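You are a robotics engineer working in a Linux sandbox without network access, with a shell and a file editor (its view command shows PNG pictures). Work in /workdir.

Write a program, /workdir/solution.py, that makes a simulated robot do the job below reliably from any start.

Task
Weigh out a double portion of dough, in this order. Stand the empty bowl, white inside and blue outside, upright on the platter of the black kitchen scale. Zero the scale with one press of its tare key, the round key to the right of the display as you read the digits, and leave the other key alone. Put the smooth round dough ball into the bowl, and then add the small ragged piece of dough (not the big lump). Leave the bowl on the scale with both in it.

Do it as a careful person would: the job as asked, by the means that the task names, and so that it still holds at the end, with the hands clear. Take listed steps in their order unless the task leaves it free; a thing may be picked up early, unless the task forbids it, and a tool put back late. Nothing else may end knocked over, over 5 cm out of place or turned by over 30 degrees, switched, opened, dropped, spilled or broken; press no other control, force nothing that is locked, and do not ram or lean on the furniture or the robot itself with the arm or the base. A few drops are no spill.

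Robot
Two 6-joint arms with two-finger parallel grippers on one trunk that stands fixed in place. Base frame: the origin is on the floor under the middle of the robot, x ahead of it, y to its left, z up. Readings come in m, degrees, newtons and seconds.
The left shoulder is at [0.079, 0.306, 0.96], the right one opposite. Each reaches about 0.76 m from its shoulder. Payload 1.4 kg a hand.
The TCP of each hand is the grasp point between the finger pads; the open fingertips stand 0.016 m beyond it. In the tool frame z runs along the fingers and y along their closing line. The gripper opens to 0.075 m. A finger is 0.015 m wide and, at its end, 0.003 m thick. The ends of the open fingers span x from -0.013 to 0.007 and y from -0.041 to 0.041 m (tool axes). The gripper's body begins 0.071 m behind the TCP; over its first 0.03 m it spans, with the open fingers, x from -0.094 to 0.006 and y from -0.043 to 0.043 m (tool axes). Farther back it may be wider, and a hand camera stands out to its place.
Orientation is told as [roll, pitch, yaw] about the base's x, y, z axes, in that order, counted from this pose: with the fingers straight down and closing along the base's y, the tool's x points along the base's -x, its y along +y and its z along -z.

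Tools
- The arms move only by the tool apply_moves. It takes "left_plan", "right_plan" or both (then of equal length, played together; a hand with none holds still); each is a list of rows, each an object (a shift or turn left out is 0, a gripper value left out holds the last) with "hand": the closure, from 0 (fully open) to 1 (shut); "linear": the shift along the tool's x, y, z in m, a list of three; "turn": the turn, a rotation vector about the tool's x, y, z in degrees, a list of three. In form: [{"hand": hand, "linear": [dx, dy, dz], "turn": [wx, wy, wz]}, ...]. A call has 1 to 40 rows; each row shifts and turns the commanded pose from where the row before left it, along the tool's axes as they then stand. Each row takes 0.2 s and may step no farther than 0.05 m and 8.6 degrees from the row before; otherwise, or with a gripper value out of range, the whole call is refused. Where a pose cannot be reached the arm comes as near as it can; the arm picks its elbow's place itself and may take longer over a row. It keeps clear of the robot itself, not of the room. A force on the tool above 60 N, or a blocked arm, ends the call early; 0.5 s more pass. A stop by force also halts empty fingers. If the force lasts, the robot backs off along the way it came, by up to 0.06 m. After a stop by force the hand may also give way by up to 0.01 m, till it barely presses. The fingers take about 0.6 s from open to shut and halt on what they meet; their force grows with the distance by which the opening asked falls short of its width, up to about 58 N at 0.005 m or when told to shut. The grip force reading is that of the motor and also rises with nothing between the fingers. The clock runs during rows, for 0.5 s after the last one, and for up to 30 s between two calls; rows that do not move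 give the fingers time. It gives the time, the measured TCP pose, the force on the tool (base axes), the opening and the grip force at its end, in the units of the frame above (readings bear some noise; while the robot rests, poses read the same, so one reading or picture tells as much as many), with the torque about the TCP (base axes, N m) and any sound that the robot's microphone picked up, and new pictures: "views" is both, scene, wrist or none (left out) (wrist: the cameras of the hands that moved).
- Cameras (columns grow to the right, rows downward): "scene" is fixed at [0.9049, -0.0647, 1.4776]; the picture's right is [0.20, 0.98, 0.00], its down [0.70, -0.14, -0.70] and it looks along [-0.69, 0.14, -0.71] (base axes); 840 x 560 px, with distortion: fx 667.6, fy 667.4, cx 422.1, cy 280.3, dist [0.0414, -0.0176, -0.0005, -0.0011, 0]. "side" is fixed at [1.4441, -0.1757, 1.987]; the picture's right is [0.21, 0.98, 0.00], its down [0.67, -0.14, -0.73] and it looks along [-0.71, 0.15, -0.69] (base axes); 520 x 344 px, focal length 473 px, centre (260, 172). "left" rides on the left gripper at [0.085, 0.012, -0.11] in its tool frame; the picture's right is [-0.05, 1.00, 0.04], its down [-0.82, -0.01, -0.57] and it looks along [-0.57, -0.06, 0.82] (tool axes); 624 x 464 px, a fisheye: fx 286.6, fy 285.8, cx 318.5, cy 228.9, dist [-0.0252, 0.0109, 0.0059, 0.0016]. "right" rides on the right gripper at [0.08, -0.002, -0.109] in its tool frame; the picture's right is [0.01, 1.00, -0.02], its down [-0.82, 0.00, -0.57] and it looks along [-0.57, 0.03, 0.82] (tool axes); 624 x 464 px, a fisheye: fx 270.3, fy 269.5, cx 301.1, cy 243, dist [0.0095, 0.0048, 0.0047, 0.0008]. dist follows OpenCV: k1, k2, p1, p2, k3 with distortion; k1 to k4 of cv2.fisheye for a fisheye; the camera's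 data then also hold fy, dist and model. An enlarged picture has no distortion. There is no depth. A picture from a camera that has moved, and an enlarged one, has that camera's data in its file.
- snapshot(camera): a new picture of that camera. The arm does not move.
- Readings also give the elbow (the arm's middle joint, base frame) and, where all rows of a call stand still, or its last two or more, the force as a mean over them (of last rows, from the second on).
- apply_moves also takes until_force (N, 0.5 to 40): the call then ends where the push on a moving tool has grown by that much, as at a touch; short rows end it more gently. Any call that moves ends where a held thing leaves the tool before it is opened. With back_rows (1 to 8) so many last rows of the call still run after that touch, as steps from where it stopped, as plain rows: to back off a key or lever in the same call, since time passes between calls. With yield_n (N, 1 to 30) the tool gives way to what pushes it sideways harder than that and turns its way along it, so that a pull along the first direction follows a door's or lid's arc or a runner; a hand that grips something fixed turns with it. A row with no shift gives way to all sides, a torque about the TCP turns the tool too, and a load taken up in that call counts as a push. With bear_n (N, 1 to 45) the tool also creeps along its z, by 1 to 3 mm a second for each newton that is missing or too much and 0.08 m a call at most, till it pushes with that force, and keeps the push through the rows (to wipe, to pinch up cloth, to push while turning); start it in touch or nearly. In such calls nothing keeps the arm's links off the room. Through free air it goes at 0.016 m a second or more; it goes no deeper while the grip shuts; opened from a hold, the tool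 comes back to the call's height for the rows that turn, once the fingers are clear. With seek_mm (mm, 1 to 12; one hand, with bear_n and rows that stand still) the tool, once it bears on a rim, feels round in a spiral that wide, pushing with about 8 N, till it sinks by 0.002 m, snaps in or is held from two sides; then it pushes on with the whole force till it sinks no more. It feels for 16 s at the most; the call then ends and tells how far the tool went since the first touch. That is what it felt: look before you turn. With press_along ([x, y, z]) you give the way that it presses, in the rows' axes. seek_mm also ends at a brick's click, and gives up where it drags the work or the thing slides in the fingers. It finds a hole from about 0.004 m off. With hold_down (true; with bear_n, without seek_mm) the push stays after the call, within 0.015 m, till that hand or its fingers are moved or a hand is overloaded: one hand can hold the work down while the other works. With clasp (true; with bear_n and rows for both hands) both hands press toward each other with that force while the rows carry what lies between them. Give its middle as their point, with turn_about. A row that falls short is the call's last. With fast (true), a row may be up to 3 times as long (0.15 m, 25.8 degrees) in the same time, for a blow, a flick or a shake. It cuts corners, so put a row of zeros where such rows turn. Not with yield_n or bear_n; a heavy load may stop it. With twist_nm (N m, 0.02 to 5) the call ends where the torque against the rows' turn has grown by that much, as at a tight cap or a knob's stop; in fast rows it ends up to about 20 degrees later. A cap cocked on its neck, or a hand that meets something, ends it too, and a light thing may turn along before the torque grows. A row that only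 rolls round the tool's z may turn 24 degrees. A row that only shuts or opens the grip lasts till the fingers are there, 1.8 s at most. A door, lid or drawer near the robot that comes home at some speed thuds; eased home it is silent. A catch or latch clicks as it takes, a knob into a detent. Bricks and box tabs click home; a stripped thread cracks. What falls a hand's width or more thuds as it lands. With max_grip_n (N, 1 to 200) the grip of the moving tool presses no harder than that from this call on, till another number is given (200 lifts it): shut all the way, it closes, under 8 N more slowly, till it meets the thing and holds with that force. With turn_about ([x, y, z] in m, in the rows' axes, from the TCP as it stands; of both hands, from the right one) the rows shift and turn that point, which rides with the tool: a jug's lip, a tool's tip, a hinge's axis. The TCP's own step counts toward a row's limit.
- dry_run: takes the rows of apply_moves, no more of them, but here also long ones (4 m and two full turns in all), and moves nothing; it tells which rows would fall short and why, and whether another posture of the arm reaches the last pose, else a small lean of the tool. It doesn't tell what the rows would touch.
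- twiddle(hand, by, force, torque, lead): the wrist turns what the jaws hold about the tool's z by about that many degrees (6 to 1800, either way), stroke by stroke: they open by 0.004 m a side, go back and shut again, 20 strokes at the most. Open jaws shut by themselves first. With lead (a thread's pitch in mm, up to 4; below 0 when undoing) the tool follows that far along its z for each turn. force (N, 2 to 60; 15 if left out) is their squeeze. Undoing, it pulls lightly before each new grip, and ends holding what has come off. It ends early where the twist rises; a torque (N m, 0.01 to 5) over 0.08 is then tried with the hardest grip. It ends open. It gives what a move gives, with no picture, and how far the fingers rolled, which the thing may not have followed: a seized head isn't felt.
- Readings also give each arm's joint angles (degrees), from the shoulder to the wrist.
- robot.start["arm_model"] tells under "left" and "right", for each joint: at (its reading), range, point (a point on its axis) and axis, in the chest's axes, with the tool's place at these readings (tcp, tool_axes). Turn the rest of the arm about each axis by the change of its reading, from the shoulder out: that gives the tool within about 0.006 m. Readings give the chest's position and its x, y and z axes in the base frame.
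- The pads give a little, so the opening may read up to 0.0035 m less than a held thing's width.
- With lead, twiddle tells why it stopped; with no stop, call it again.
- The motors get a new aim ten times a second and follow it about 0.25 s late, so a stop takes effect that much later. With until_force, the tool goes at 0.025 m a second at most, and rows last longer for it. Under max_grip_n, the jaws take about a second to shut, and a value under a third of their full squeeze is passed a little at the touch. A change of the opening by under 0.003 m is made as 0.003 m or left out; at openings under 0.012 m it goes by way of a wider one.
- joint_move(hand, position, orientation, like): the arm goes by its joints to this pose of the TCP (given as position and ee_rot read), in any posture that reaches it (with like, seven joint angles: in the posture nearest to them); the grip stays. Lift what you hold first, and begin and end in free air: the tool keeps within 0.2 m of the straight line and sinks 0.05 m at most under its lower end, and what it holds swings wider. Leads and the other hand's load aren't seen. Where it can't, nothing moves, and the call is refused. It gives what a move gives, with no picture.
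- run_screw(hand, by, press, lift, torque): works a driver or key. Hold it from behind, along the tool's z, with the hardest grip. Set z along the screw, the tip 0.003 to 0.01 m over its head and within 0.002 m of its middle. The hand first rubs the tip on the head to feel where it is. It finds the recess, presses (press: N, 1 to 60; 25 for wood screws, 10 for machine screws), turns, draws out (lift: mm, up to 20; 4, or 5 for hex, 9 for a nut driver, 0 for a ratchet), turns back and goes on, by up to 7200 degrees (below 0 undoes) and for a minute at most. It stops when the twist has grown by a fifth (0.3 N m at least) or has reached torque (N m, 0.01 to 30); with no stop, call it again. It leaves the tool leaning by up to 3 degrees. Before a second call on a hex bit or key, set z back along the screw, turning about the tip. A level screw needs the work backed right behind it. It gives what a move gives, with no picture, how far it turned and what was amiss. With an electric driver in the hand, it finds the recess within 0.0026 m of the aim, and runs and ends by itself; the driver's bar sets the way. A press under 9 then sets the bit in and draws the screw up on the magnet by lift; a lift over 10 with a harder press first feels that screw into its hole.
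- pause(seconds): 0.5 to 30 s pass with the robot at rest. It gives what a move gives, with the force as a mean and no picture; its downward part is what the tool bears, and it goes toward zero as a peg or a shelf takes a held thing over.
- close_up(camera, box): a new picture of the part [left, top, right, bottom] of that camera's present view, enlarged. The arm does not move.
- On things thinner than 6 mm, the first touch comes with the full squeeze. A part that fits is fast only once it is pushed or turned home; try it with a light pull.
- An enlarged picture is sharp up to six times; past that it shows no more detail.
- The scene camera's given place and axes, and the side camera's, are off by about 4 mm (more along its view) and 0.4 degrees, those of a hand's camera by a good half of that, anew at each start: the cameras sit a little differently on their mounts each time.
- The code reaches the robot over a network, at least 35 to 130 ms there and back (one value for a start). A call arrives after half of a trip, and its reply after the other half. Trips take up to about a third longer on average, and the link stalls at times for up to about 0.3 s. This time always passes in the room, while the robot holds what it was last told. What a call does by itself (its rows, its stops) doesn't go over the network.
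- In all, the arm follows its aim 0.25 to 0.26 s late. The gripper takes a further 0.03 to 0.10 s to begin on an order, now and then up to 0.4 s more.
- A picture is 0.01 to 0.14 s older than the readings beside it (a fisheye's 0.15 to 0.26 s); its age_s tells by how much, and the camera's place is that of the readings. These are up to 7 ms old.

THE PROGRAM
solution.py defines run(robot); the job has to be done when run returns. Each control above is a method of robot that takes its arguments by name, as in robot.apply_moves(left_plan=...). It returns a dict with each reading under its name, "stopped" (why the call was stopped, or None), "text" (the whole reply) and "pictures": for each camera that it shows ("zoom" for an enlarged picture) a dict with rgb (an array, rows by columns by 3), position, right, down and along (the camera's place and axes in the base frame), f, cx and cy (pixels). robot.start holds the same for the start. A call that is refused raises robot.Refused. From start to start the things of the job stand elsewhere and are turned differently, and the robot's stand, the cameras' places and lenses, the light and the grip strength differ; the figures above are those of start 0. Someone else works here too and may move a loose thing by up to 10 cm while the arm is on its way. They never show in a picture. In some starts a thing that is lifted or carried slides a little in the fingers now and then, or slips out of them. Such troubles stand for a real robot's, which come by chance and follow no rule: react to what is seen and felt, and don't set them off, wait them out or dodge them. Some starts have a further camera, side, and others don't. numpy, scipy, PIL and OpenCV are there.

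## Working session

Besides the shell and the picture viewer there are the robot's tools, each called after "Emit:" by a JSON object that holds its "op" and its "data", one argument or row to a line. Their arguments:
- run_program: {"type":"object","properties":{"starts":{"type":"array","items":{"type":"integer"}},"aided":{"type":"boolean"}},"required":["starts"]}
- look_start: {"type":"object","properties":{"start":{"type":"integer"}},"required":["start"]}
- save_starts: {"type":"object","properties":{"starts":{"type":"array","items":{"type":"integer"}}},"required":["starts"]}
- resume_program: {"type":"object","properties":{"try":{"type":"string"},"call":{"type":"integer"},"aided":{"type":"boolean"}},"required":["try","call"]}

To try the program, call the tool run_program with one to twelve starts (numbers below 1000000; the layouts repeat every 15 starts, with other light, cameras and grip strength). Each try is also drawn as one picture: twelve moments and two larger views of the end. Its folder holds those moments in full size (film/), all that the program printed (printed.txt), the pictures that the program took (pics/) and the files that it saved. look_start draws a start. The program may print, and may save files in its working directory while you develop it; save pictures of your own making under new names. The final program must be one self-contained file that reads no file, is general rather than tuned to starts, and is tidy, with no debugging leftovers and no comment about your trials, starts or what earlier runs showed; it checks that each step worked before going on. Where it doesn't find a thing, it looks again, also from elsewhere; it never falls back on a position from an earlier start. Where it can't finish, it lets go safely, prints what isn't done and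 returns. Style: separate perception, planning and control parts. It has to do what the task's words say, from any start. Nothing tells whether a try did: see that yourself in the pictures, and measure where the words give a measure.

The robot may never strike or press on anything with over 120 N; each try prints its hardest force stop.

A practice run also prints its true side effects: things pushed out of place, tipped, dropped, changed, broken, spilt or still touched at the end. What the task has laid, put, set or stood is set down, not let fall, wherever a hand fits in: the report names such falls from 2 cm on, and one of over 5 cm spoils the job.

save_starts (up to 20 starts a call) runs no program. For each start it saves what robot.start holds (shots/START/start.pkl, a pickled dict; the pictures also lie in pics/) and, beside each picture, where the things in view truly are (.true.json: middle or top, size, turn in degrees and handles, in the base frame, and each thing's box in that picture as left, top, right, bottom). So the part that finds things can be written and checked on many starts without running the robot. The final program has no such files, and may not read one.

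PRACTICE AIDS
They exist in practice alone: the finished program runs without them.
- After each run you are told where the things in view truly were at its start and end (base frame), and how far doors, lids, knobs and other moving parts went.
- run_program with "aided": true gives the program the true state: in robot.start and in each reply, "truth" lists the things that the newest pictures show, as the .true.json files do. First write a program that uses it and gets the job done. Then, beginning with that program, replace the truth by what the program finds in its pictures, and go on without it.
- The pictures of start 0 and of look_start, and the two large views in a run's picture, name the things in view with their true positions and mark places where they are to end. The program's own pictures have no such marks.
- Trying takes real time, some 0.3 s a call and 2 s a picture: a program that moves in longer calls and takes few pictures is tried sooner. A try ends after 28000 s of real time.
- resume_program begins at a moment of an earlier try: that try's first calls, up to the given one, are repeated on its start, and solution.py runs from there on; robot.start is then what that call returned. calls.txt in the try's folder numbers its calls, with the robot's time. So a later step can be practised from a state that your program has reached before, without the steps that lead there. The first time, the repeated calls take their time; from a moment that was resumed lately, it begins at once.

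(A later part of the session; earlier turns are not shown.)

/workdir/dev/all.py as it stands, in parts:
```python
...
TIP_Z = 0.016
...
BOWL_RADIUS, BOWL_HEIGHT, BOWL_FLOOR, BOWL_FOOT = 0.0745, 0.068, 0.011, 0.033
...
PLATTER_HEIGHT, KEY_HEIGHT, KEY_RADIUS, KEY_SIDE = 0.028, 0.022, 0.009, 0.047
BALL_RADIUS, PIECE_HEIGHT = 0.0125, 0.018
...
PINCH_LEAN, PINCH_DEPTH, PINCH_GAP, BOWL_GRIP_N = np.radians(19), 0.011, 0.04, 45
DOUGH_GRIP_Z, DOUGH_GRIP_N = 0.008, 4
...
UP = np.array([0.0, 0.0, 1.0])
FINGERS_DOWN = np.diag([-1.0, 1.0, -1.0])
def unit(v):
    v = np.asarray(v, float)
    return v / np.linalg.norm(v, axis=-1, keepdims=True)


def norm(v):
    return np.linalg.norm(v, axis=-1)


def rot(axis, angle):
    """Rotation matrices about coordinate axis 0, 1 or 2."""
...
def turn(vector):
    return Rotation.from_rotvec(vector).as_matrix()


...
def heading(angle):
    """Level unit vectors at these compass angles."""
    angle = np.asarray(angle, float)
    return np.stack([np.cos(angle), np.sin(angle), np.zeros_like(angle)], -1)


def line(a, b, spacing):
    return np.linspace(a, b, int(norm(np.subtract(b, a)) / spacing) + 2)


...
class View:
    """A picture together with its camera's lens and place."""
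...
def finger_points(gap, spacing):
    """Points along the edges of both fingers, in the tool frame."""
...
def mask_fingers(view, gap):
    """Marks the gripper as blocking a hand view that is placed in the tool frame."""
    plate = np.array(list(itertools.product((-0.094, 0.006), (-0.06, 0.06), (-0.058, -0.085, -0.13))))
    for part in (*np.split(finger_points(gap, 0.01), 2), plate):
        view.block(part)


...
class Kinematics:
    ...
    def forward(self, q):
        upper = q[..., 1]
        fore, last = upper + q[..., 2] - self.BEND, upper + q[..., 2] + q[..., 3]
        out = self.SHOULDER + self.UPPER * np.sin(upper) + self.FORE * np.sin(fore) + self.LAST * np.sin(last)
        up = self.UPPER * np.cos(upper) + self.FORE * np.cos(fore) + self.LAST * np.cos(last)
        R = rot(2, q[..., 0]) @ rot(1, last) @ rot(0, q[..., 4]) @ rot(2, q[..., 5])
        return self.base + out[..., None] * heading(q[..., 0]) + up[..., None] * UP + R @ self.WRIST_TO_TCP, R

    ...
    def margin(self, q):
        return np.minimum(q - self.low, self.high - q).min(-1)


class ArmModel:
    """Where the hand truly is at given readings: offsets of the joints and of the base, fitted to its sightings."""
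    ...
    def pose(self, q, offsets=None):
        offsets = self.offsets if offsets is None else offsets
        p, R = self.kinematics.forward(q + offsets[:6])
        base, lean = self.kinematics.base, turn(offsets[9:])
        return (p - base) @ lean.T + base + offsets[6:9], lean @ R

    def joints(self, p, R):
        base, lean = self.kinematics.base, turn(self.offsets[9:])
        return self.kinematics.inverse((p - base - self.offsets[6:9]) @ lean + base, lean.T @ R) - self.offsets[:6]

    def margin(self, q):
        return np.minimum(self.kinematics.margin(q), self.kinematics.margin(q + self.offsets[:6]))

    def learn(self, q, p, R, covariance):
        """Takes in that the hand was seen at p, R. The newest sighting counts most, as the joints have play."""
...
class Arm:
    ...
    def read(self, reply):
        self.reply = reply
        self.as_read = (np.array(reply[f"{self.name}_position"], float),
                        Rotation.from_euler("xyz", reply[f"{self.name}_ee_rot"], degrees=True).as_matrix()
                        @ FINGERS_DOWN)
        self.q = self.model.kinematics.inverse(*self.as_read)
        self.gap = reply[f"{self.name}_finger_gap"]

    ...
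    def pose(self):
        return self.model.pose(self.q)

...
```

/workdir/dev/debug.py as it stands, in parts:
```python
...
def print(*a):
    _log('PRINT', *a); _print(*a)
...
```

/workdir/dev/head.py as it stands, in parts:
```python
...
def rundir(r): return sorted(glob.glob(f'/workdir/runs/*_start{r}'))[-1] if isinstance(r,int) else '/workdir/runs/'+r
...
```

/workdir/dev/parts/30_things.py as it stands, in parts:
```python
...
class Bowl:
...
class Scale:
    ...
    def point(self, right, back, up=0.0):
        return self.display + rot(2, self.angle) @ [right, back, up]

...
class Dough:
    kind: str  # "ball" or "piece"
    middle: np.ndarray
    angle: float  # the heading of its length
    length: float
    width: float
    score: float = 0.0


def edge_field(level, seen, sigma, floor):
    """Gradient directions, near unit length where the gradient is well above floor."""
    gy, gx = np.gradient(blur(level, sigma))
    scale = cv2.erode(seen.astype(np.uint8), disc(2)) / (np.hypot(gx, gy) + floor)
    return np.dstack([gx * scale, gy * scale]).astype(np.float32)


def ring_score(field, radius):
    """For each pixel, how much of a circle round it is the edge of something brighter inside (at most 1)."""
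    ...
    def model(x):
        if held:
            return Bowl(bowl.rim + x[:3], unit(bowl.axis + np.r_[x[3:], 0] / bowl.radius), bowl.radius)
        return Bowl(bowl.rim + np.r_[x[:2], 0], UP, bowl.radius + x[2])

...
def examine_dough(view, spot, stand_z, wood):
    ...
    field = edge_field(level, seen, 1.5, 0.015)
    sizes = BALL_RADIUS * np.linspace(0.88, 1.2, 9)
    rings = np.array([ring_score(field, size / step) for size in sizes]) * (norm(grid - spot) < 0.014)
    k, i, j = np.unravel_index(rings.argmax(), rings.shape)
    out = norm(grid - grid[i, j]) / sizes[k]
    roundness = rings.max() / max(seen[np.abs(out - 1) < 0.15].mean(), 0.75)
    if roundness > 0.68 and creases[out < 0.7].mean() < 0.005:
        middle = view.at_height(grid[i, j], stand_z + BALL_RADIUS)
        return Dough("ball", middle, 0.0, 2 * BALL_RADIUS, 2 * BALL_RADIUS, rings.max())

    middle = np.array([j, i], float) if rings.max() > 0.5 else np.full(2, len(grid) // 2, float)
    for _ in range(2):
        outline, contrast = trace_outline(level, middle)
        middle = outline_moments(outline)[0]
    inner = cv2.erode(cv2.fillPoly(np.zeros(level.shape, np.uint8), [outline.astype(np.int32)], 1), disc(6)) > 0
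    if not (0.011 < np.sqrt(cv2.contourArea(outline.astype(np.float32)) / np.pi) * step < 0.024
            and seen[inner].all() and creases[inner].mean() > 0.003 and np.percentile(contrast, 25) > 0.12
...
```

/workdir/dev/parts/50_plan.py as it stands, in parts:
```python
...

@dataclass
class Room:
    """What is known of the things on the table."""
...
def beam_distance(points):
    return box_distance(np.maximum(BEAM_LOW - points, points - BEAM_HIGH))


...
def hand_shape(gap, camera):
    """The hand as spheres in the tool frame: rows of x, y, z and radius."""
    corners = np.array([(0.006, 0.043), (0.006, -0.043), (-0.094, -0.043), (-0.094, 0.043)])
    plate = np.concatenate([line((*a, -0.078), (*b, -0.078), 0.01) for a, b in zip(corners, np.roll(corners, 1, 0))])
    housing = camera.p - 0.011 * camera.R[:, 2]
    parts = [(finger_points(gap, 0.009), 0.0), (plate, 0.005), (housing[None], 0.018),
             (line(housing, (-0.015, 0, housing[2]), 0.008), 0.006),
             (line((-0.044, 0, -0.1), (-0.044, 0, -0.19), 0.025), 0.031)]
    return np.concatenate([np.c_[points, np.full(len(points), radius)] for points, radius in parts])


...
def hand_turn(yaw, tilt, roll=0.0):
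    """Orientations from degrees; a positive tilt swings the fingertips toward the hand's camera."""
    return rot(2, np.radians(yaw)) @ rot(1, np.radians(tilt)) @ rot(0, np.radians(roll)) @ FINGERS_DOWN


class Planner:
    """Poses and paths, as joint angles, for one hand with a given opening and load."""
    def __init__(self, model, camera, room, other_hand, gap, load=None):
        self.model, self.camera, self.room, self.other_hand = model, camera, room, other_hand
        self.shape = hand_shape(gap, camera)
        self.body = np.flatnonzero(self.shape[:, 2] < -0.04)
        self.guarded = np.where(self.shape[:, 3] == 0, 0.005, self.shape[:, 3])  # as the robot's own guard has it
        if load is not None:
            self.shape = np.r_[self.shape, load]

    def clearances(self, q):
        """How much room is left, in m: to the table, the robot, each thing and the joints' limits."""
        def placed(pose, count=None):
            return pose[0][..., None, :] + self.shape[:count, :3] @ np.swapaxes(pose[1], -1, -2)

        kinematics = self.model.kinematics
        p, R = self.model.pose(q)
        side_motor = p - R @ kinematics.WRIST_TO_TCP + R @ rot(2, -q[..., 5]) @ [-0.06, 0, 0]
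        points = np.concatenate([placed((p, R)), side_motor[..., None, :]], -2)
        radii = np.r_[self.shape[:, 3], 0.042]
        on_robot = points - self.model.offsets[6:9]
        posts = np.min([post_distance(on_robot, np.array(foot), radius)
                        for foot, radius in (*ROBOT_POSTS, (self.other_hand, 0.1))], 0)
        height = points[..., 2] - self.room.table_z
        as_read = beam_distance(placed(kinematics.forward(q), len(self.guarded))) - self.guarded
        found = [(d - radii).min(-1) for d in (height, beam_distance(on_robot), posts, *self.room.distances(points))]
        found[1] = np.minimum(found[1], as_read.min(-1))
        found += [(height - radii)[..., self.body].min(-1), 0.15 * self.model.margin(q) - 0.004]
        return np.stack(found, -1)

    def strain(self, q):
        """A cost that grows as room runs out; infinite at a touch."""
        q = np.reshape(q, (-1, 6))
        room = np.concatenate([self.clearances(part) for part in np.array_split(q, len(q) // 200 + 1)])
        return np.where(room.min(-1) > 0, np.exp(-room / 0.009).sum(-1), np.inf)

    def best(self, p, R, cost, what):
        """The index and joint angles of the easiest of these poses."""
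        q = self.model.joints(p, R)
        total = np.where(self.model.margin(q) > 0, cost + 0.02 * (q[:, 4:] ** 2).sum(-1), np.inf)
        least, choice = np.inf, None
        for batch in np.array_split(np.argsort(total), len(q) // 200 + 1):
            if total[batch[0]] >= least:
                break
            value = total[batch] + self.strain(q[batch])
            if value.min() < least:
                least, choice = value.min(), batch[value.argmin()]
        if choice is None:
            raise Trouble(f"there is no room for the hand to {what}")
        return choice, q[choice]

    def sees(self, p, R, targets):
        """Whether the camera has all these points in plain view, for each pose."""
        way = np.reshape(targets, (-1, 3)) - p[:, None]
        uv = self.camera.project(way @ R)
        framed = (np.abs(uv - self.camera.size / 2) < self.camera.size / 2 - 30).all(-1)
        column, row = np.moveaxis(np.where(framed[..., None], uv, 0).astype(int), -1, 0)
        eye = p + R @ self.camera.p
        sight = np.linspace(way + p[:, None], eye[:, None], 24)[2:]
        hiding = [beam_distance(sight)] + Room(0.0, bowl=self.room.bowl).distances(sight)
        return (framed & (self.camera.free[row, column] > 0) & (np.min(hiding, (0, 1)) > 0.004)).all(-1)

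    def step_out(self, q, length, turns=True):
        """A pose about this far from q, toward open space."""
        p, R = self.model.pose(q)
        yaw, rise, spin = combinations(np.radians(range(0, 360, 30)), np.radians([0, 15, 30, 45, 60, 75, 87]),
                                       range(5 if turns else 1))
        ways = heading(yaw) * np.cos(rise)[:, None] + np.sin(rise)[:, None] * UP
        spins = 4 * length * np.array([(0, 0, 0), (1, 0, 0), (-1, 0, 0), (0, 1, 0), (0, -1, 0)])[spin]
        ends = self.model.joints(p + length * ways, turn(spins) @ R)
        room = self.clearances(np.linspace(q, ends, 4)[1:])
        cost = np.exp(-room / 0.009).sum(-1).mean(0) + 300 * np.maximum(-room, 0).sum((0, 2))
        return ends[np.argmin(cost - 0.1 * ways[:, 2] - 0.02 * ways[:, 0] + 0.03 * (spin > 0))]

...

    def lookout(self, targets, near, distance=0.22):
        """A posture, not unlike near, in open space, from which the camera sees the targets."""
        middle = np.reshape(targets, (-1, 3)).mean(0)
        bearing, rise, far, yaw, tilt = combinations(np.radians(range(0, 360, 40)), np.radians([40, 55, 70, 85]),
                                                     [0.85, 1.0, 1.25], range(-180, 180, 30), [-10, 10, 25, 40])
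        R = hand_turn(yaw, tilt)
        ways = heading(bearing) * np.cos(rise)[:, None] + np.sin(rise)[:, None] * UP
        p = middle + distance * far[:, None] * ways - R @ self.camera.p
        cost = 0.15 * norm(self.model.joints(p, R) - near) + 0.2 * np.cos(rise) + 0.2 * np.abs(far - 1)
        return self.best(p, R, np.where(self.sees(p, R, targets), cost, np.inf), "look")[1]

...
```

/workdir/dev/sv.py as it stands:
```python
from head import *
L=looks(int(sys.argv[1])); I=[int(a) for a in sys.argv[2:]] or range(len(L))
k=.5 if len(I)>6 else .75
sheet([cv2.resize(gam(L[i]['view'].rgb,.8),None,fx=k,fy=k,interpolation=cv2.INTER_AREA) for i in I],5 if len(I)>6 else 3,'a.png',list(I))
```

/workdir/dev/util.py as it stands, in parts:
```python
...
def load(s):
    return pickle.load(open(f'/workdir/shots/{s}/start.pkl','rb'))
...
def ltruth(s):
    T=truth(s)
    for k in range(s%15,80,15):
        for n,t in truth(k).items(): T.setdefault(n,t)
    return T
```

```bash
cd /workdir/runs; sed -n 28,50p 012_start3/log.txt | grep -v route | sed 's/np.float64//g; s/array//g' | cut -c1-330; cd ../dev; cat > t_j.py <<'E'
from head import *
np.set_printoptions(precision=2)
F=pickle.load(open(rundir(14)+'/joints.pkl','rb')); pq=F[0][3]
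for n,t,a,q,g in F:
    if 20<t<43: print('%.1f'%t,'lag',np.degrees(a-q),'moved',np.degrees(q-pq))
    pq=q
for s in (10,2,5): print([g for n,t,a,q,g in pickle.load(open(rundir(s)+'/joints.pkl','rb'))[-3:]])
E
python t_j.py; ls ../runs/012_start10/film; python sv.py 3 1 2 3 4
```

```text
 28.1 #17    truth moved cereal bowl [0.611, -0.029, 0.763] 0
 28.1 #17 grip 0.0112 41.0
 30.5 #18    truth moved cereal bowl [0.597, -0.036, 0.789] 3
 31.3 #19 look 4 right ok area 0.029 jump [-0.3 -1.2 -1. ] tcp [ 568.1 -104.1   84.8] cpu 0.8
 31.3 #19 held Bowl(rim=([ 0.599 , -0.0375,  0.8193]), axis=([0.0635, 0.0383, 0.9972]), radius=(0.07520090249134509), score=0.0) Bowl(rim=([ 0.6014, -0.0381,  0.8219]), axis=([0.0531, 0.0237, 0.9983]), radius=(0.07520090249134509), score=(0.9743589743589743)) {'name': 'cereal bowl', 'centre': [0.597, -0.036, 0.789], 'size': [0.1
 31.3 #19 plan set the bowl down [54. 61. 45. 51. -5. 45.] tilt 20 clear [ 53. 100.  98.  31. 203. 186. 138.  48.] cpu 0.0
 37.8 #20    truth moved cereal bowl [0.362, 0.225, 0.786] 2
 37.8 #20    truth moved tare key [0.176, 0.337, 0.75] None
 37.8 #20    truth moved kitchen scale [0.262, 0.324, 0.743] 0
 37.8 #20    truth moved power key [0.238, 0.408, 0.75] None
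 39.2 #21    truth moved cereal bowl [0.354, 0.236, 0.797] 2
 39.2 #21    truth moved tare key [0.174, 0.339, 0.75] None
 39.2 #21    truth moved kitchen scale [0.26, 0.326, 0.743] 0
 39.2 #21    truth moved power key [0.236, 0.41, 0.75] None
 40.9 #22    truth moved cereal bowl [0.352, 0.24, 0.802] 2
 41.8 #23    truth moved cereal bowl [0.348, 0.236, 0.792] 2
 42.8 #24 arrived [-1.3 -5.  -5.3] F [-8.6, -12.5, -2.5] gap 0.0031
 43.6 #25 look 5 right ok area 0.070 jump [-0.8 -2.2 -5.1] tcp [355.2 164.4  98.9] cpu 0.9
 43.6 #25 held Bowl(rim=([0.3479, 0.2373, 0.8352]), axis=([0.0091, 0.0388, 0.9992]), radius=(0.07520090249134509), score=0.0) Bowl(rim=([0.3465, 0.2097, 0.8555]), axis=([-0.1657,  0.1303,  0.9775]), radius=(0.07520090249134509), score=(0.5915492957746479)) {'name': 'cereal bowl', 'centre': [0.35, 0.237, 0.792], 'size': [0.15, 0.
 43.6 #25 plan set the bowl down [54. 62. 48. 48. -5. 45.] tilt 20 clear [ 36.  91.  96.  14. 198. 180. 121.  55.] cpu 0.0
 45.7 #26    truth moved cereal bowl [0.35, 0.243, 0.792] 1
23.6 lag [ 0.07 -1.79 -1.62  1.3  -1.48  0.1 ] moved [-0.04 -3.88 -1.79  6.49  2.12  0.23]
29.5 lag [ 0.14 -0.22 -0.8   0.07 -1.89  0.56] moved [24.55  3.48 -8.92 -0.25  3.52 15.27]
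30.8 lag [ 0.   -2.42 -0.28  0.09 -2.71  0.36] moved [ 0.14 -0.18  0.76  1.08  0.06  0.2 ]
32.0 lag [ 0.04 -2.23 -0.86 -0.49 -2.73  0.39] moved [-0.03 -0.65 -0.45 -0.1  -0.62 -0.04]
33.0 lag [ 0.01 -2.14 -0.74 -0.47 -2.97  0.41] moved [ 0.03 -0.06 -0.12 -0.59  0.23 -0.02]
34.1 lag [ 0.1  -1.97 -0.9  -0.02 -2.84  0.41] moved [-0.09 -0.17  0.17 -0.43 -0.13  0.  ]
37.5 lag [ 0.   -0.3  -0.32 -0.48 -2.88  0.44] moved [ 0.5   0.89  2.57 -3.74 -0.25  0.94]
38.5 lag [-0.07 -0.46 -0.51 -0.14 -2.88  0.41] moved [-0.07  0.08  0.19 -0.34 -0.   -0.08]
39.6 lag [-0.   -2.14 -1.12 -0.02 -2.84  0.47] moved [-0.07 -0.25 -0.07  0.44 -0.04 -0.07]
40.6 lag [ 0.11 -1.99 -1.16 -0.35 -2.84  0.48] moved [-0.11 -0.06 -0.15  0.22 -0.   -0.01]
41.6 lag [-0.01 -1.96 -0.62 -0.62 -2.57  0.48] moved [ 0.11 -0.03 -0.54 -0.19 -0.27 -0.  ]
[0.0458, 0.0458, 0.0458]
[0.0456, 0.0456, 0.0456]
[0.0, 0.0465, 0.0465]
00_0s.png
01_12s.png
02_18s.png
03_32s.png
04_38s.png
05_52s.png
06_58s.png
07_70s.png
08_76s.png
09_87s.png
10_92s.png
11_108s.png
```

View /workdir/view/a.png

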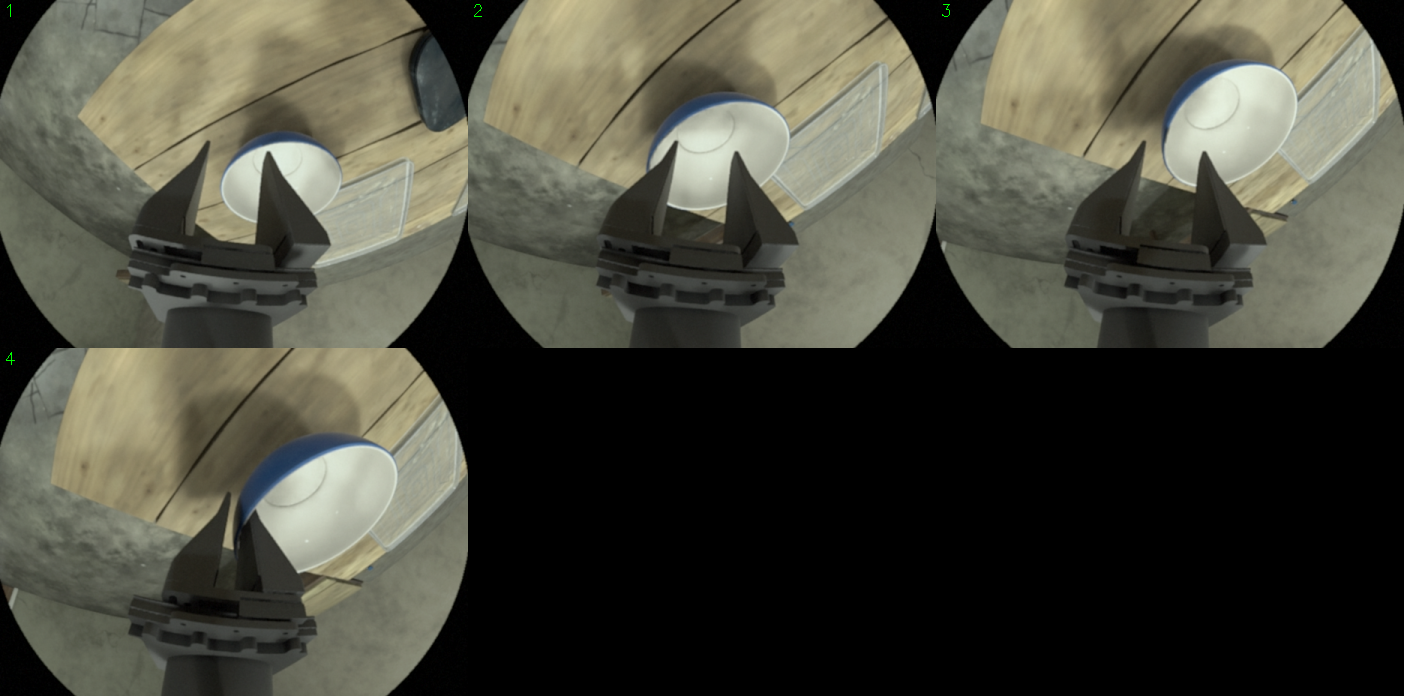

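```bash
cd /workdir; cat > solution.py <<'E'
import cv2, numpy as np
def run(robot):
    ims=[]
    def snap():
        ims.append(cv2.resize(robot.close_up(camera='left',box=[232,110,392,270])['pictures']['zoom']['rgb'],(300,300)))
    snap()
    for f in (1,1.5,2,3,4):
        r=robot.apply_moves(left_plan=[{'hand':1}],max_grip_n=f); a=(r['left_finger_gap'],r['left_grip_force'],r['time_s'])
        r=robot.pause(seconds=1); b=(r['left_finger_gap'],r['left_grip_force'])
        r=robot.pause(seconds=5); print(f,a,b,r['left_finger_gap'],r['left_grip_force'])
        if f in (1,2,4): snap()
    robot.apply_moves(left_plan=[{'hand':.4}]); snap()
    cv2.imwrite('sq.png',np.hstack(ims)[...,::-1])
E
```

```text
(no output)
```

Emit:
{"op": "resume_program", "data": {
  "try": "012_start10",
  "call": 56
}}

```text
start 10: the program ran to its end; ended at 135 s after 21 calls; force stops 0; side effects: none; picture: runs/013_start10/film.png
truly, at the start (base frame, m): cereal bowl middle [0.358, -0.356, 0.75], turned -165.0 degrees; scale platter top [0.332, -0.094, 0.744], turned 175.0 degrees; tare key middle [0.294, 0.013, 0.737], slid to -0.0 (shut 0.0, open 0.002); dough ball middle [0.264, 0.154, 0.728]; torn dough piece middle [0.363, 0.155, 0.724]; power key middle [0.388, 0.005, 0.737], slid to -0.0 (shut 0.0, open 0.002); kitchen scale middle [0.334, -0.064, 0.73], turned 175.0 degrees
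truly, at the end (base frame, m): cereal bowl middle [0.332, -0.097, 0.778], turned -131.0 degrees; scale platter top [0.332, -0.094, 0.744], turned 175.0 degrees; tare key middle [0.294, 0.013, 0.737], slid to -0.0 (shut 0.0, open 0.002); dough ball middle [0.263, 0.155, 0.734]; torn dough piece middle [0.363, 0.155, 0.724]; power key middle [0.388, 0.005, 0.737], slid to -0.0 (shut 0.0, open 0.002); kitchen scale middle [0.334, -0.064, 0.73], turned 175.0 degrees; dough lump middle [0.635, 0.225, 0.742]; dough tray middle [0.645, 0.194, 0.724], turned 93.0 degrees
truly, parts that move: tare key slides from 0 (shut) to 2 (open) mm: -0 at the start, -0 to 1.5 on the way, -0 at the end; power key slides from 0 (shut) to 2 (open) mm: -0 at the start, -0 to -0 on the way, -0 at the end
1 (0.0205, 0.4, 94.6) (0.02, 0.7) 0.0162 1.0
1.5 (0.0162, 1.3, 102.6) (0.0162, 0.5) 0.0162 0.6
2 (0.0067, 12.9, 111.0) (0.0054, 5.8) 0.0061 5.8
3 (0.0061, 5.5, 119.0) (0.0061, 5.6) 0.0061 5.5
4 (0.0061, 5.5, 126.9) (0.0061, 5.7) 0.0059 5.0
```

View /workdir/runs/013_start10/sq.png

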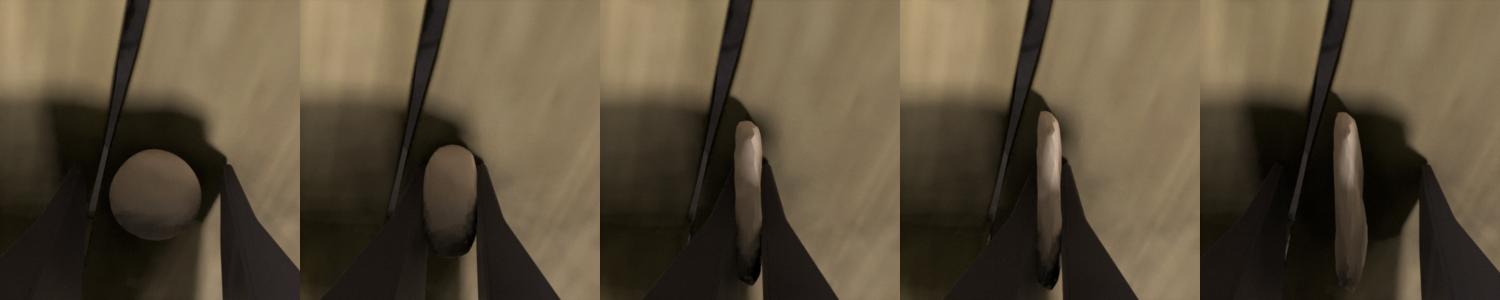

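```bash
cd /workdir; cat > solution.py <<'E'
import cv2, numpy as np
def run(robot):
    ims=[]
    def snap():
        ims.append(cv2.resize(robot.close_up(camera='left',box=[232,110,392,270])['pictures']['zoom']['rgb'],(250,250)))
    def st(r): return (r['left_finger_gap'],r['left_grip_force'],r['left_position'][2],[t['centre'][2] for t in r['truth'] if t['name']=='dough ball'],r['stopped'])
    for g in (.0245,.023,.021):
        r=robot.apply_moves(left_plan=[{'hand':1-g/.075}],max_grip_n=200); print(g,st(r))
        r=robot.apply_moves(left_plan=[{'linear':[0,0,-.01]}]*2); print(' ',st(r))
        r=robot.pause(seconds=25); print(' ',st(r)); snap()
        r=robot.apply_moves(left_plan=[{'linear':[0,0,.01]}]*2); print(' ',st(r))
        robot.apply_moves(left_plan=[{'hand':.5}]); snap()
    cv2.imwrite('sq.png',np.hstack(ims)[...,::-1])
E
```

```text
(no output)
```

Emit:
{"op": "resume_program", "data": {
  "try": "012_start10",
  "call": 56,
  "aided": true
}}

```text
start 10: the program ran to its end; ended at 186 s after 21 calls; force stops 0; side effects: none; picture: runs/014_start10/film.png
truly, at the start (base frame, m): cereal bowl middle [0.358, -0.356, 0.75], turned -165.0 degrees; scale platter top [0.332, -0.094, 0.744], turned 175.0 degrees; tare key middle [0.294, 0.013, 0.737], slid to -0.0 (shut 0.0, open 0.002); dough ball middle [0.264, 0.154, 0.728]; torn dough piece middle [0.363, 0.155, 0.724]; power key middle [0.388, 0.005, 0.737], slid to -0.0 (shut 0.0, open 0.002); kitchen scale middle [0.334, -0.064, 0.73], turned 175.0 degrees
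truly, at the end (base frame, m): cereal bowl middle [0.332, -0.097, 0.778], turned -131.0 degrees; scale platter top [0.332, -0.094, 0.744], turned 175.0 degrees; tare key middle [0.294, 0.013, 0.737], slid to -0.0 (shut 0.0, open 0.002); dough ball middle [0.263, 0.154, 0.729]; torn dough piece middle [0.363, 0.155, 0.724]; power key middle [0.388, 0.005, 0.737], slid to -0.0 (shut 0.0, open 0.002); kitchen scale middle [0.334, -0.064, 0.73], turned 175.0 degrees; dough lump middle [0.635, 0.225, 0.742]; dough tray middle [0.645, 0.194, 0.724], turned 93.0 degrees
truly, parts that move: tare key slides from 0 (shut) to 2 (open) mm: -0 at the start, -0 to -0 on the way, -0 at the end; power key slides from 0 (shut) to 2 (open) mm: -0 at the start, -0 to -0 on the way, -0 at the end
0.0245 (0.0248, 0.1, 0.7347, [0.728], None)
  (0.0248, 0.3, 0.7502, [0.743], None)
  (0.0248, 0.6, 0.7502, [0.743], None)
  (0.0248, 0.1, 0.7359, [0.729], None)
0.023 (0.0229, 0.8, 0.7357, [0.729], None)
  (0.0227, 0.6, 0.7507, [0.743], None)
  (0.0227, 0.2, 0.7506, [0.743], None)
  (0.0227, 0.0, 0.7358, [0.729], None)
0.021 (0.021, 0.6, 0.735, [0.729], None)
  (0.021, 0.3, 0.7512, [0.744], None)
  (0.021, 0.5, 0.7511, [0.744], None)
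  (0.021, 0.4, 0.7355, [0.729], None)
```

View /workdir/runs/014_start10/sq.png

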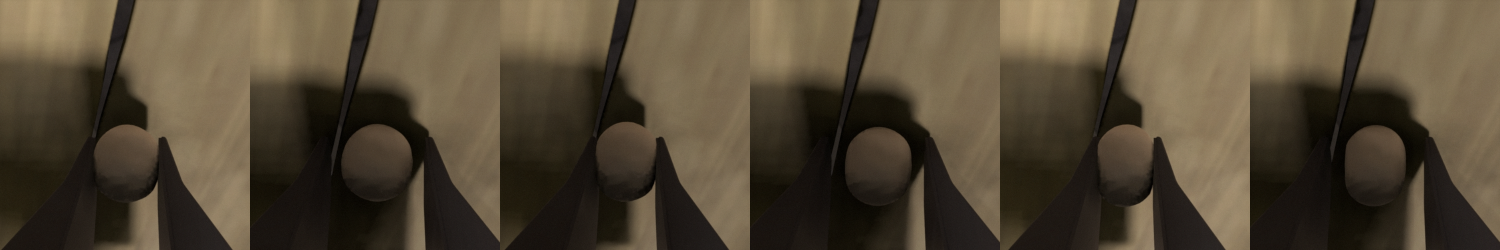

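```bash
cd /workdir/dev; python - <<'E'
s=open('parts/50_plan.py').read()
s=s.replace('''    parts = [(finger_points(gap, 0.009), 0.0), (plate, 0.005), (housing[None], 0.018),
             (line(housing, (-0.015, 0, housing[2]), 0.008), 0.006),''','''    cube = housing + np.array(list(itertools.product((-0.008, 0, 0.008), repeat=3))) @ camera.R.T
    parts = [(finger_points(gap, 0.01), 0.0), (plate, 0.005), (cube, 0.005),
             (line(housing, (-0.015, 0, housing[2]), 0.008), 0.006),''')
s=s.replace('''        self.guarded = np.where(self.shape[:, 3] == 0, 0.005, self.shape[:, 3])  # as the robot's own guard has it''',
'''        self.guarded = np.maximum(self.shape[:, 3], 0.005)  # the radii as the robot's own guard has them''')
s=s.replace('''        found[1] = np.minimum(found[1], as_read.min(-1))
        found += [(height''','''        found += [3 * as_read.min(-1), (height''')
s=s.replace("as_read = beam_distance(placed(kinematics.forward(q), len(self.guarded))) - self.guarded","as_read = beam_distance(placed(kinematics.forward(q), len(self.guarded)) - [0.003, 0, 0.002]) - self.guarded")
a=s.index("    def strain(self"); b=s.index("    def sees(self")
s=s[:a]+'''    def strain(self, q):
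        """A cost that grows as room runs out."""
        room = self.clearances(q)
        return (np.exp(-np.maximum(room, 0) / 0.009) + (room < 0) * (1 - 400 * room)).sum(-1)

    def best(self, poses, low, high, near, what):
        """The easiest posture of a family of poses, favouring those like near.

        poses maps arrays of parameters, each between low and high, to places, orientations and costs."""
        random = np.random.default_rng(0)
        span = np.subtract(high, low)
        tried = low + span * random.random((6000, len(span)))
        for spread in (0.06, 0.06, 0.04, 0.025, 0.015, 0.008, 0.0):
            p, R, cost = poses(*tried.T)
            q = self.model.joints(p, R)
            cost = (cost + 0.02 * (q[:, 4:] ** 2).sum(-1) + 0.1 * norm(q - near)
                    + 60 * np.maximum(-self.model.margin(q), 0))
            likely = np.argsort(cost)[:1600]
            cost = cost[likely] + np.concatenate([self.strain(part) for part in np.array_split(q[likely], 8)])
            fittest = likely[np.argsort(cost)[:12]]
            varied = tried[fittest].repeat(16, 0) + spread * span * random.normal(size=(12 * 16, len(span)))
            tried = np.r_[tried[fittest], np.clip(varied, low, high)]
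        if self.clearances(q[fittest[0]]).min() < 0 or cost.min() > 20:
            raise NoRoom(f"there is no room for the hand to {what}")
        return q[fittest[0]]

'''+s[b:]
s=s.replace('''        room = self.clearances(np.linspace(q, ends, 4)[1:])
        cost = np.exp(-room / 0.009).sum(-1).mean(0) + 300 * np.maximum(-room, 0).sum((0, 2))
''','''        cost = np.mean([self.strain(on_way) for on_way in np.linspace(q, ends, 4)[1:]], 0)
''')
s=s.replace('''@dataclass
class Room''','''class NoRoom(Trouble):
    """A pose that the hand can't get to."""


@dataclass
class Room''')
a=s.index("    def lookout(self")
s=s[:a]+'''    def lookout(self, targets, near, distance=0.2):
        """A posture in open space from which the camera sees the targets."""
        def poses(bearing, rise, far, yaw, tilt):
            R = hand_turn(yaw, tilt)
            ways = heading(bearing) * np.cos(rise)[:, None] + np.sin(rise)[:, None] * UP
            p = np.reshape(targets, (-1, 3)).mean(0) + distance * far[:, None] * ways - R @ self.camera.p
            return p, R, 0.5 * np.cos(rise) ** 2 + 0.3 * np.abs(far - 1) + 30 * ~self.sees(p, R, targets)

        return self.best(poses, [-np.pi, 0.6, 0.85, -180, -15], [np.pi, 1.55, 1.4, 180, 45], near, "look")

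    def rim_pinch(self, bowl, near, bearings=(-np.pi, np.pi)):
        """The posture with the bowl's wall between the fingers."""
        def poses(bearing, way_round, tilt):
            R = (rot(2, bearing) @ rot(1, PINCH_LEAN) @ rot(2, np.copysign(np.pi / 2, way_round)) @ rot(1, tilt)
                 @ FINGERS_DOWN)
            wall = heading(bearing) * (bowl.radius - 0.002 - PINCH_DEPTH * np.tan(PINCH_LEAN)) - PINCH_DEPTH * UP
            return bowl.rim + wall - R @ [-0.005, 0, 0], R, 0.5 * tilt ** 2

        toward_arm = np.arctan2(*(self.model.kinematics.base - bowl.rim)[1::-1])
        return self.best(poses, [toward_arm - 2, -1, -0.4], [toward_arm + 2, 1, 0.4], near, "take the bowl")

    def bowl_set_down(self, held, foot, near):
        """The posture in which the held bowl (given in the tool frame) stands upright with its foot there."""
        now = self.model.pose(near)[1]
        tip = np.cross(now @ held.axis, UP)
        upright = turn(unit(tip + 1e-12) * np.arctan2(norm(tip), (now @ held.axis)[2])) @ now

        def poses(yaw):
            R = rot(2, yaw) @ upright
            return foot - R @ held.foot, R, 0.0

        return self.best(poses, [-np.pi], [np.pi], near, "set the bowl down")

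    def key_press(self, above_key, near):
        """The posture with the shut fingers' lowest edge at this point."""
        def poses(yaw, tilt, roll):
            R = hand_turn(yaw, tilt, roll)
            edge = 0.001 - 0.004 * np.clip(tilt / 15, -1, 1)
            return above_key - edge[:, None] * R[..., 0] - TIP_Z * R[..., 2], R, 1.5 * (1 + R[:, 2, 2])

        return self.best(poses, [-180, -20, -30], [180, 42, 30], near, "press the key")

    def dough_grasp(self, dough, near):
        """The posture with the dough between the fingertips, across its width if there is room."""
        def poses(yaw, tilt, roll, shallow):
            R = hand_turn(yaw, tilt, roll)
            grip = shallow[:, None] / 2 * R[..., 0] + (DOUGH_GRIP_Z + shallow[:, None]) * R[..., 2]
            extent = dough.extent(R[..., 1])
            cost = (40 * (extent - dough.width) + 30 * (extent > self.gap - 0.01) + 200 * shallow
                    + 0.3 * (1 + R[:, 2, 2]) + 3 * R[:, 2, 1] ** 2)
            return dough.foot + BALL_RADIUS * UP - grip, R, cost

        return self.best(poses, [-180, -20, -25, 0], [180, 46, 25, 0.005], near, f"take the dough {dough.kind}")

    def dough_set_down(self, held, middle, aside, near):
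        """The posture with the held point (tool frame) so far to the side of middle, along the closing line."""
        def poses(yaw, tilt, side):
            R = hand_turn(yaw, tilt)
            return middle + np.copysign(aside, side)[:, None] * R[..., 1] - R @ held, R, 0.0

        return self.best(poses, [-180, -25, -1], [180, 15, 1], near, "set the dough down")


'''
s=s.replace("self.model, self.camera, self.room, self.other_hand = model, camera, room, other_hand","self.model, self.camera, self.room, self.other_hand, self.gap = model, camera, room, other_hand, gap").replace(", bearings=(-np.pi, np.pi)","")
open('parts/50_plan.py','w').write(s)
s=open('parts/30_things.py').read()
s=s.replace('''    width: float
    score: float = 0.0
''','''    width: float
    score: float = 0.0

    @property
    def foot(self):
        return self.middle - (BALL_RADIUS if self.kind == "ball" else PIECE_HEIGHT / 2) * UP

    def extent(self, way):
        """How wide it is along a direction."""
        along = way @ heading(self.angle)
        return np.sqrt(self.width ** 2 + (self.length ** 2 - self.width ** 2) * along ** 2)
''').replace('0.0, 2 * BALL_RADIUS, 2 * BALL_RADIUS, rings.max())','0.0, 2 * sizes[k], 2 * sizes[k], rings.max())')
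open('parts/30_things.py','w').write(s)
E
cat >> head.py <<'E'
def true_room(s,placed=True):
    T=ltruth(s); z=T['cereal bowl']['foot_top_z'][0]; a=np.radians(T['kitchen scale']['yaw'])
    sc=Scale(np.r_[T['tare key']['centre'][:2],z+KEY_HEIGHT]-KEY_SIDE*heading(a),a)
    c=np.array(T['torn dough piece']['corners'])[:,:2]; ax=np.linalg.eigh(np.cov(c.T))[1][:,1]
    return Room(z,sc,Bowl((sc.platter if placed else np.r_[T['cereal bowl']['centre'][:2],z])+BOWL_HEIGHT*UP,UP,.0745),Dough('ball',np.r_[T['dough ball']['centre'][:2],z+BALL_RADIUS],0,.027,.027),Dough('piece',np.r_[T['torn dough piece']['centre'][:2],z+.009],np.arctan2(ax[1],ax[0]),.046,.028))
def tool_cam(s,h='left',gap=.04):
    S=load(s); P,R=pose(S,h); v=View(S['pictures'][h]); v.p=R.T@(v.p-P); v.R=R.T@v.R; mask_fingers(v,gap); return v
E
cat > t_g.py <<'E'
from head import *; import time
from multiprocessing import Pool
def f(s):
    rm=true_room(s); m=ArmModel(1); rng=np.random.default_rng(s); q0=np.radians([0,20,110,45,0,0]); p,R=m.pose(q0)
    m.learn(q0,p+rng.normal(size=3)*.003,turn(rng.normal(size=3)*.04)@R,np.eye(6)*1e-8); m.offsets[6:]=0
    P=Planner(m,tool_cam(s),rm,np.array([.3,-.35,.96]),.04); t=time.time()
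    try: q=P.dough_grasp(rm.ball,q0)
    except Trouble: return '%d x=%.3f none'%(s,rm.ball.middle[0])
    p,R=m.pose(q)
    return '%d x=%.3f ypr %s grip %s clear %s %.1fs'%(s,rm.ball.middle[0],Rotation.from_matrix(R@FINGERS_DOWN).as_euler('ZYX',degrees=True).round(),((rm.ball.middle-p)@R*1e3).round(),(P.clearances(q)*1e3).round(),time.time()-t)
print('table beam posts scale bowl ball piece guard heel joints')
print('\n'.join(Pool(2).map(f,[l+15*k for l in (14,3,12,11,6) for k in range(5)]+[2,7,5,13,4,8])))
E
python t_g.py
```

```text
table beam posts scale bowl ball piece guard heel joints
14 x=0.136 ypr [ 5. 35.  3.] grip [ 2. -0. 12.] clear [ 4.  0. 10.  1. 32.  7.  3.  8. 11. 96.] 0.6s
29 x=0.136 ypr [24. 36. 13.] grip [ 2.  0. 11.] clear [  1.   3.  22.  14.  49.   8.   0.   0.   1. 100.] 0.5s
44 x=0.136 none
59 x=0.136 ypr [24. 36. 14.] grip [ 2.  0. 12.] clear [  1.   5.  18.  14.  48.   8.   0.   1.   1. 101.] 0.5s
74 x=0.136 none
3 x=0.142 ypr [87. 38.  0.] grip [-0. -0.  8.] clear [  3.   9.  59. 104. 176.   8.  18.   7.   5. 105.] 0.6s
18 x=0.142 ypr [89. 37.  0.] grip [ 0. -0.  9.] clear [  3.   8.  57. 104. 177.   8.  21.   6.   7. 109.] 0.5s
33 x=0.142 ypr [92. 39.  0.] grip [ 0. -0.  8.] clear [  3.   7.  59. 104. 179.   8.  25.  14.   4.  99.] 0.5s
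48 x=0.142 ypr [87. 38. -0.] grip [ 0. -0.  8.] clear [  3.   7.  60. 104. 176.   8.  19.  13.   5. 108.] 0.5s
63 x=0.142 ypr [93. 39.  0.] grip [0. 0. 8.] clear [  3.   8.  61. 105. 179.   8.  26.  11.   3. 107.] 0.5s
12 x=0.147 ypr [ 3. 35. -1.] grip [ 2.  0. 11.] clear [ 5. 12. 14.  4. 24.  8. 11.  8. 12. 94.] 0.5s
27 x=0.147 ypr [ 2. 34. -1.] grip [ 1. -0.  9.] clear [ 3. 12. 12.  5. 25.  8. 12. 15. 12. 91.] 0.5s
42 x=0.147 ypr [ 2. 34. -1.] grip [ 1. -0.  9.] clear [ 3. 12. 13.  5. 23.  8. 11. 20. 12. 97.] 0.5s
57 x=0.147 ypr [ 2. 35. -2.] grip [ 1. -0. 10.] clear [ 3. 15. 13.  5. 28.  8. 11. 21. 12. 96.] 0.5s
72 x=0.147 ypr [ 1. 34. -1.] grip [ 0. -0.  8.] clear [ 3. 10. 14.  5. 22.  8. 12. 30. 12. 96.] 0.5s
11 x=0.149 ypr [-5. 34. -0.] grip [ 0. -0.  8.] clear [  3.   9.  55.   2.  44.   8.   9.  18.  12. 104.] 0.5s
26 x=0.149 ypr [-2. 34.  0.] grip [0. 0. 9.] clear [  3.  14.  57.   4.  51.   8.   6.   8.  13. 101.] 0.5s
41 x=0.149 ypr [11. 26.  2.] grip [ 0. -0.  8.] clear [ 3.  5. 37. 20. 79.  8.  8. 13. 26. 94.] 0.5s
56 x=0.149 ypr [-3. 33.  0.] grip [ 0. -0.  9.] clear [  3.  13.  58.   3.  53.   8.   9.  12.  16. 100.] 0.5s
71 x=0.149 ypr [ 1. 27.  0.] grip [1. 0. 9.] clear [ 4.  8. 39. 10. 65.  8. 10. 14. 27. 90.] 0.5s
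6 x=0.156 ypr [-7. 34.  0.] grip [ 0. -0.  8.] clear [  3.  12.  21.   2.  18.   8.  10.  32.  12. 101.] 0.5s
21 x=0.156 ypr [-6. 34. -0.] grip [-0.  0.  8.] clear [  3.  10.  22.   3.  18.   8.   8.  31.  12. 105.] 0.5s
36 x=0.156 ypr [36. 31.  7.] grip [ 1. -0. 11.] clear [  2.   7.  24.  51. 108.   8.   6.  10.  15.  87.] 0.5s
51 x=0.156 ypr [37. 30.  9.] grip [0. 0. 8.] clear [  0.   5.  19.  49. 101.   8.   4.  14.  13.  88.] 0.5s
66 x=0.156 ypr [15. 29.  6.] grip [ 1.  0. 11.] clear [ 3.  8. 16. 15. 53.  8.  7. 19. 19. 93.] 0.5s
2 x=0.169 ypr [ 7. 27.  0.] grip [ 0. -0.  9.] clear [ 4. 14. 46. 13. 31.  8. 11. 15. 27. 92.] 0.5s
7 x=0.172 ypr [48. 31. 12.] grip [ 1. -0. 11.] clear [ 1. 10. 76. 48. 85.  8.  5. 22. 10. 97.] 0.5s
5 x=0.176 ypr [34. 27.  0.] grip [0. 0. 8.] clear [  3.  11.  19.  55. 118.   8.   8.  25.  26.  95.] 0.5s
13 x=0.182 ypr [39. 30.  2.] grip [ 2.  0. 11.] clear [  4.   6.  45.  55. 114.   8.   7.   7.  21.  85.] 0.5s
4 x=0.221 ypr [-64.  10.  -0.] grip [ 0. -0.  8.] clear [ 4. 22. 63. 38. 58.  8. 57. 54. 50. 97.] 0.5s
8 x=0.205 ypr [-61.  14.  -2.] grip [0. 0. 8.] clear [ 3. 13. 52. 26. 26.  8. 56. 32. 44. 77.] 0.5s
```

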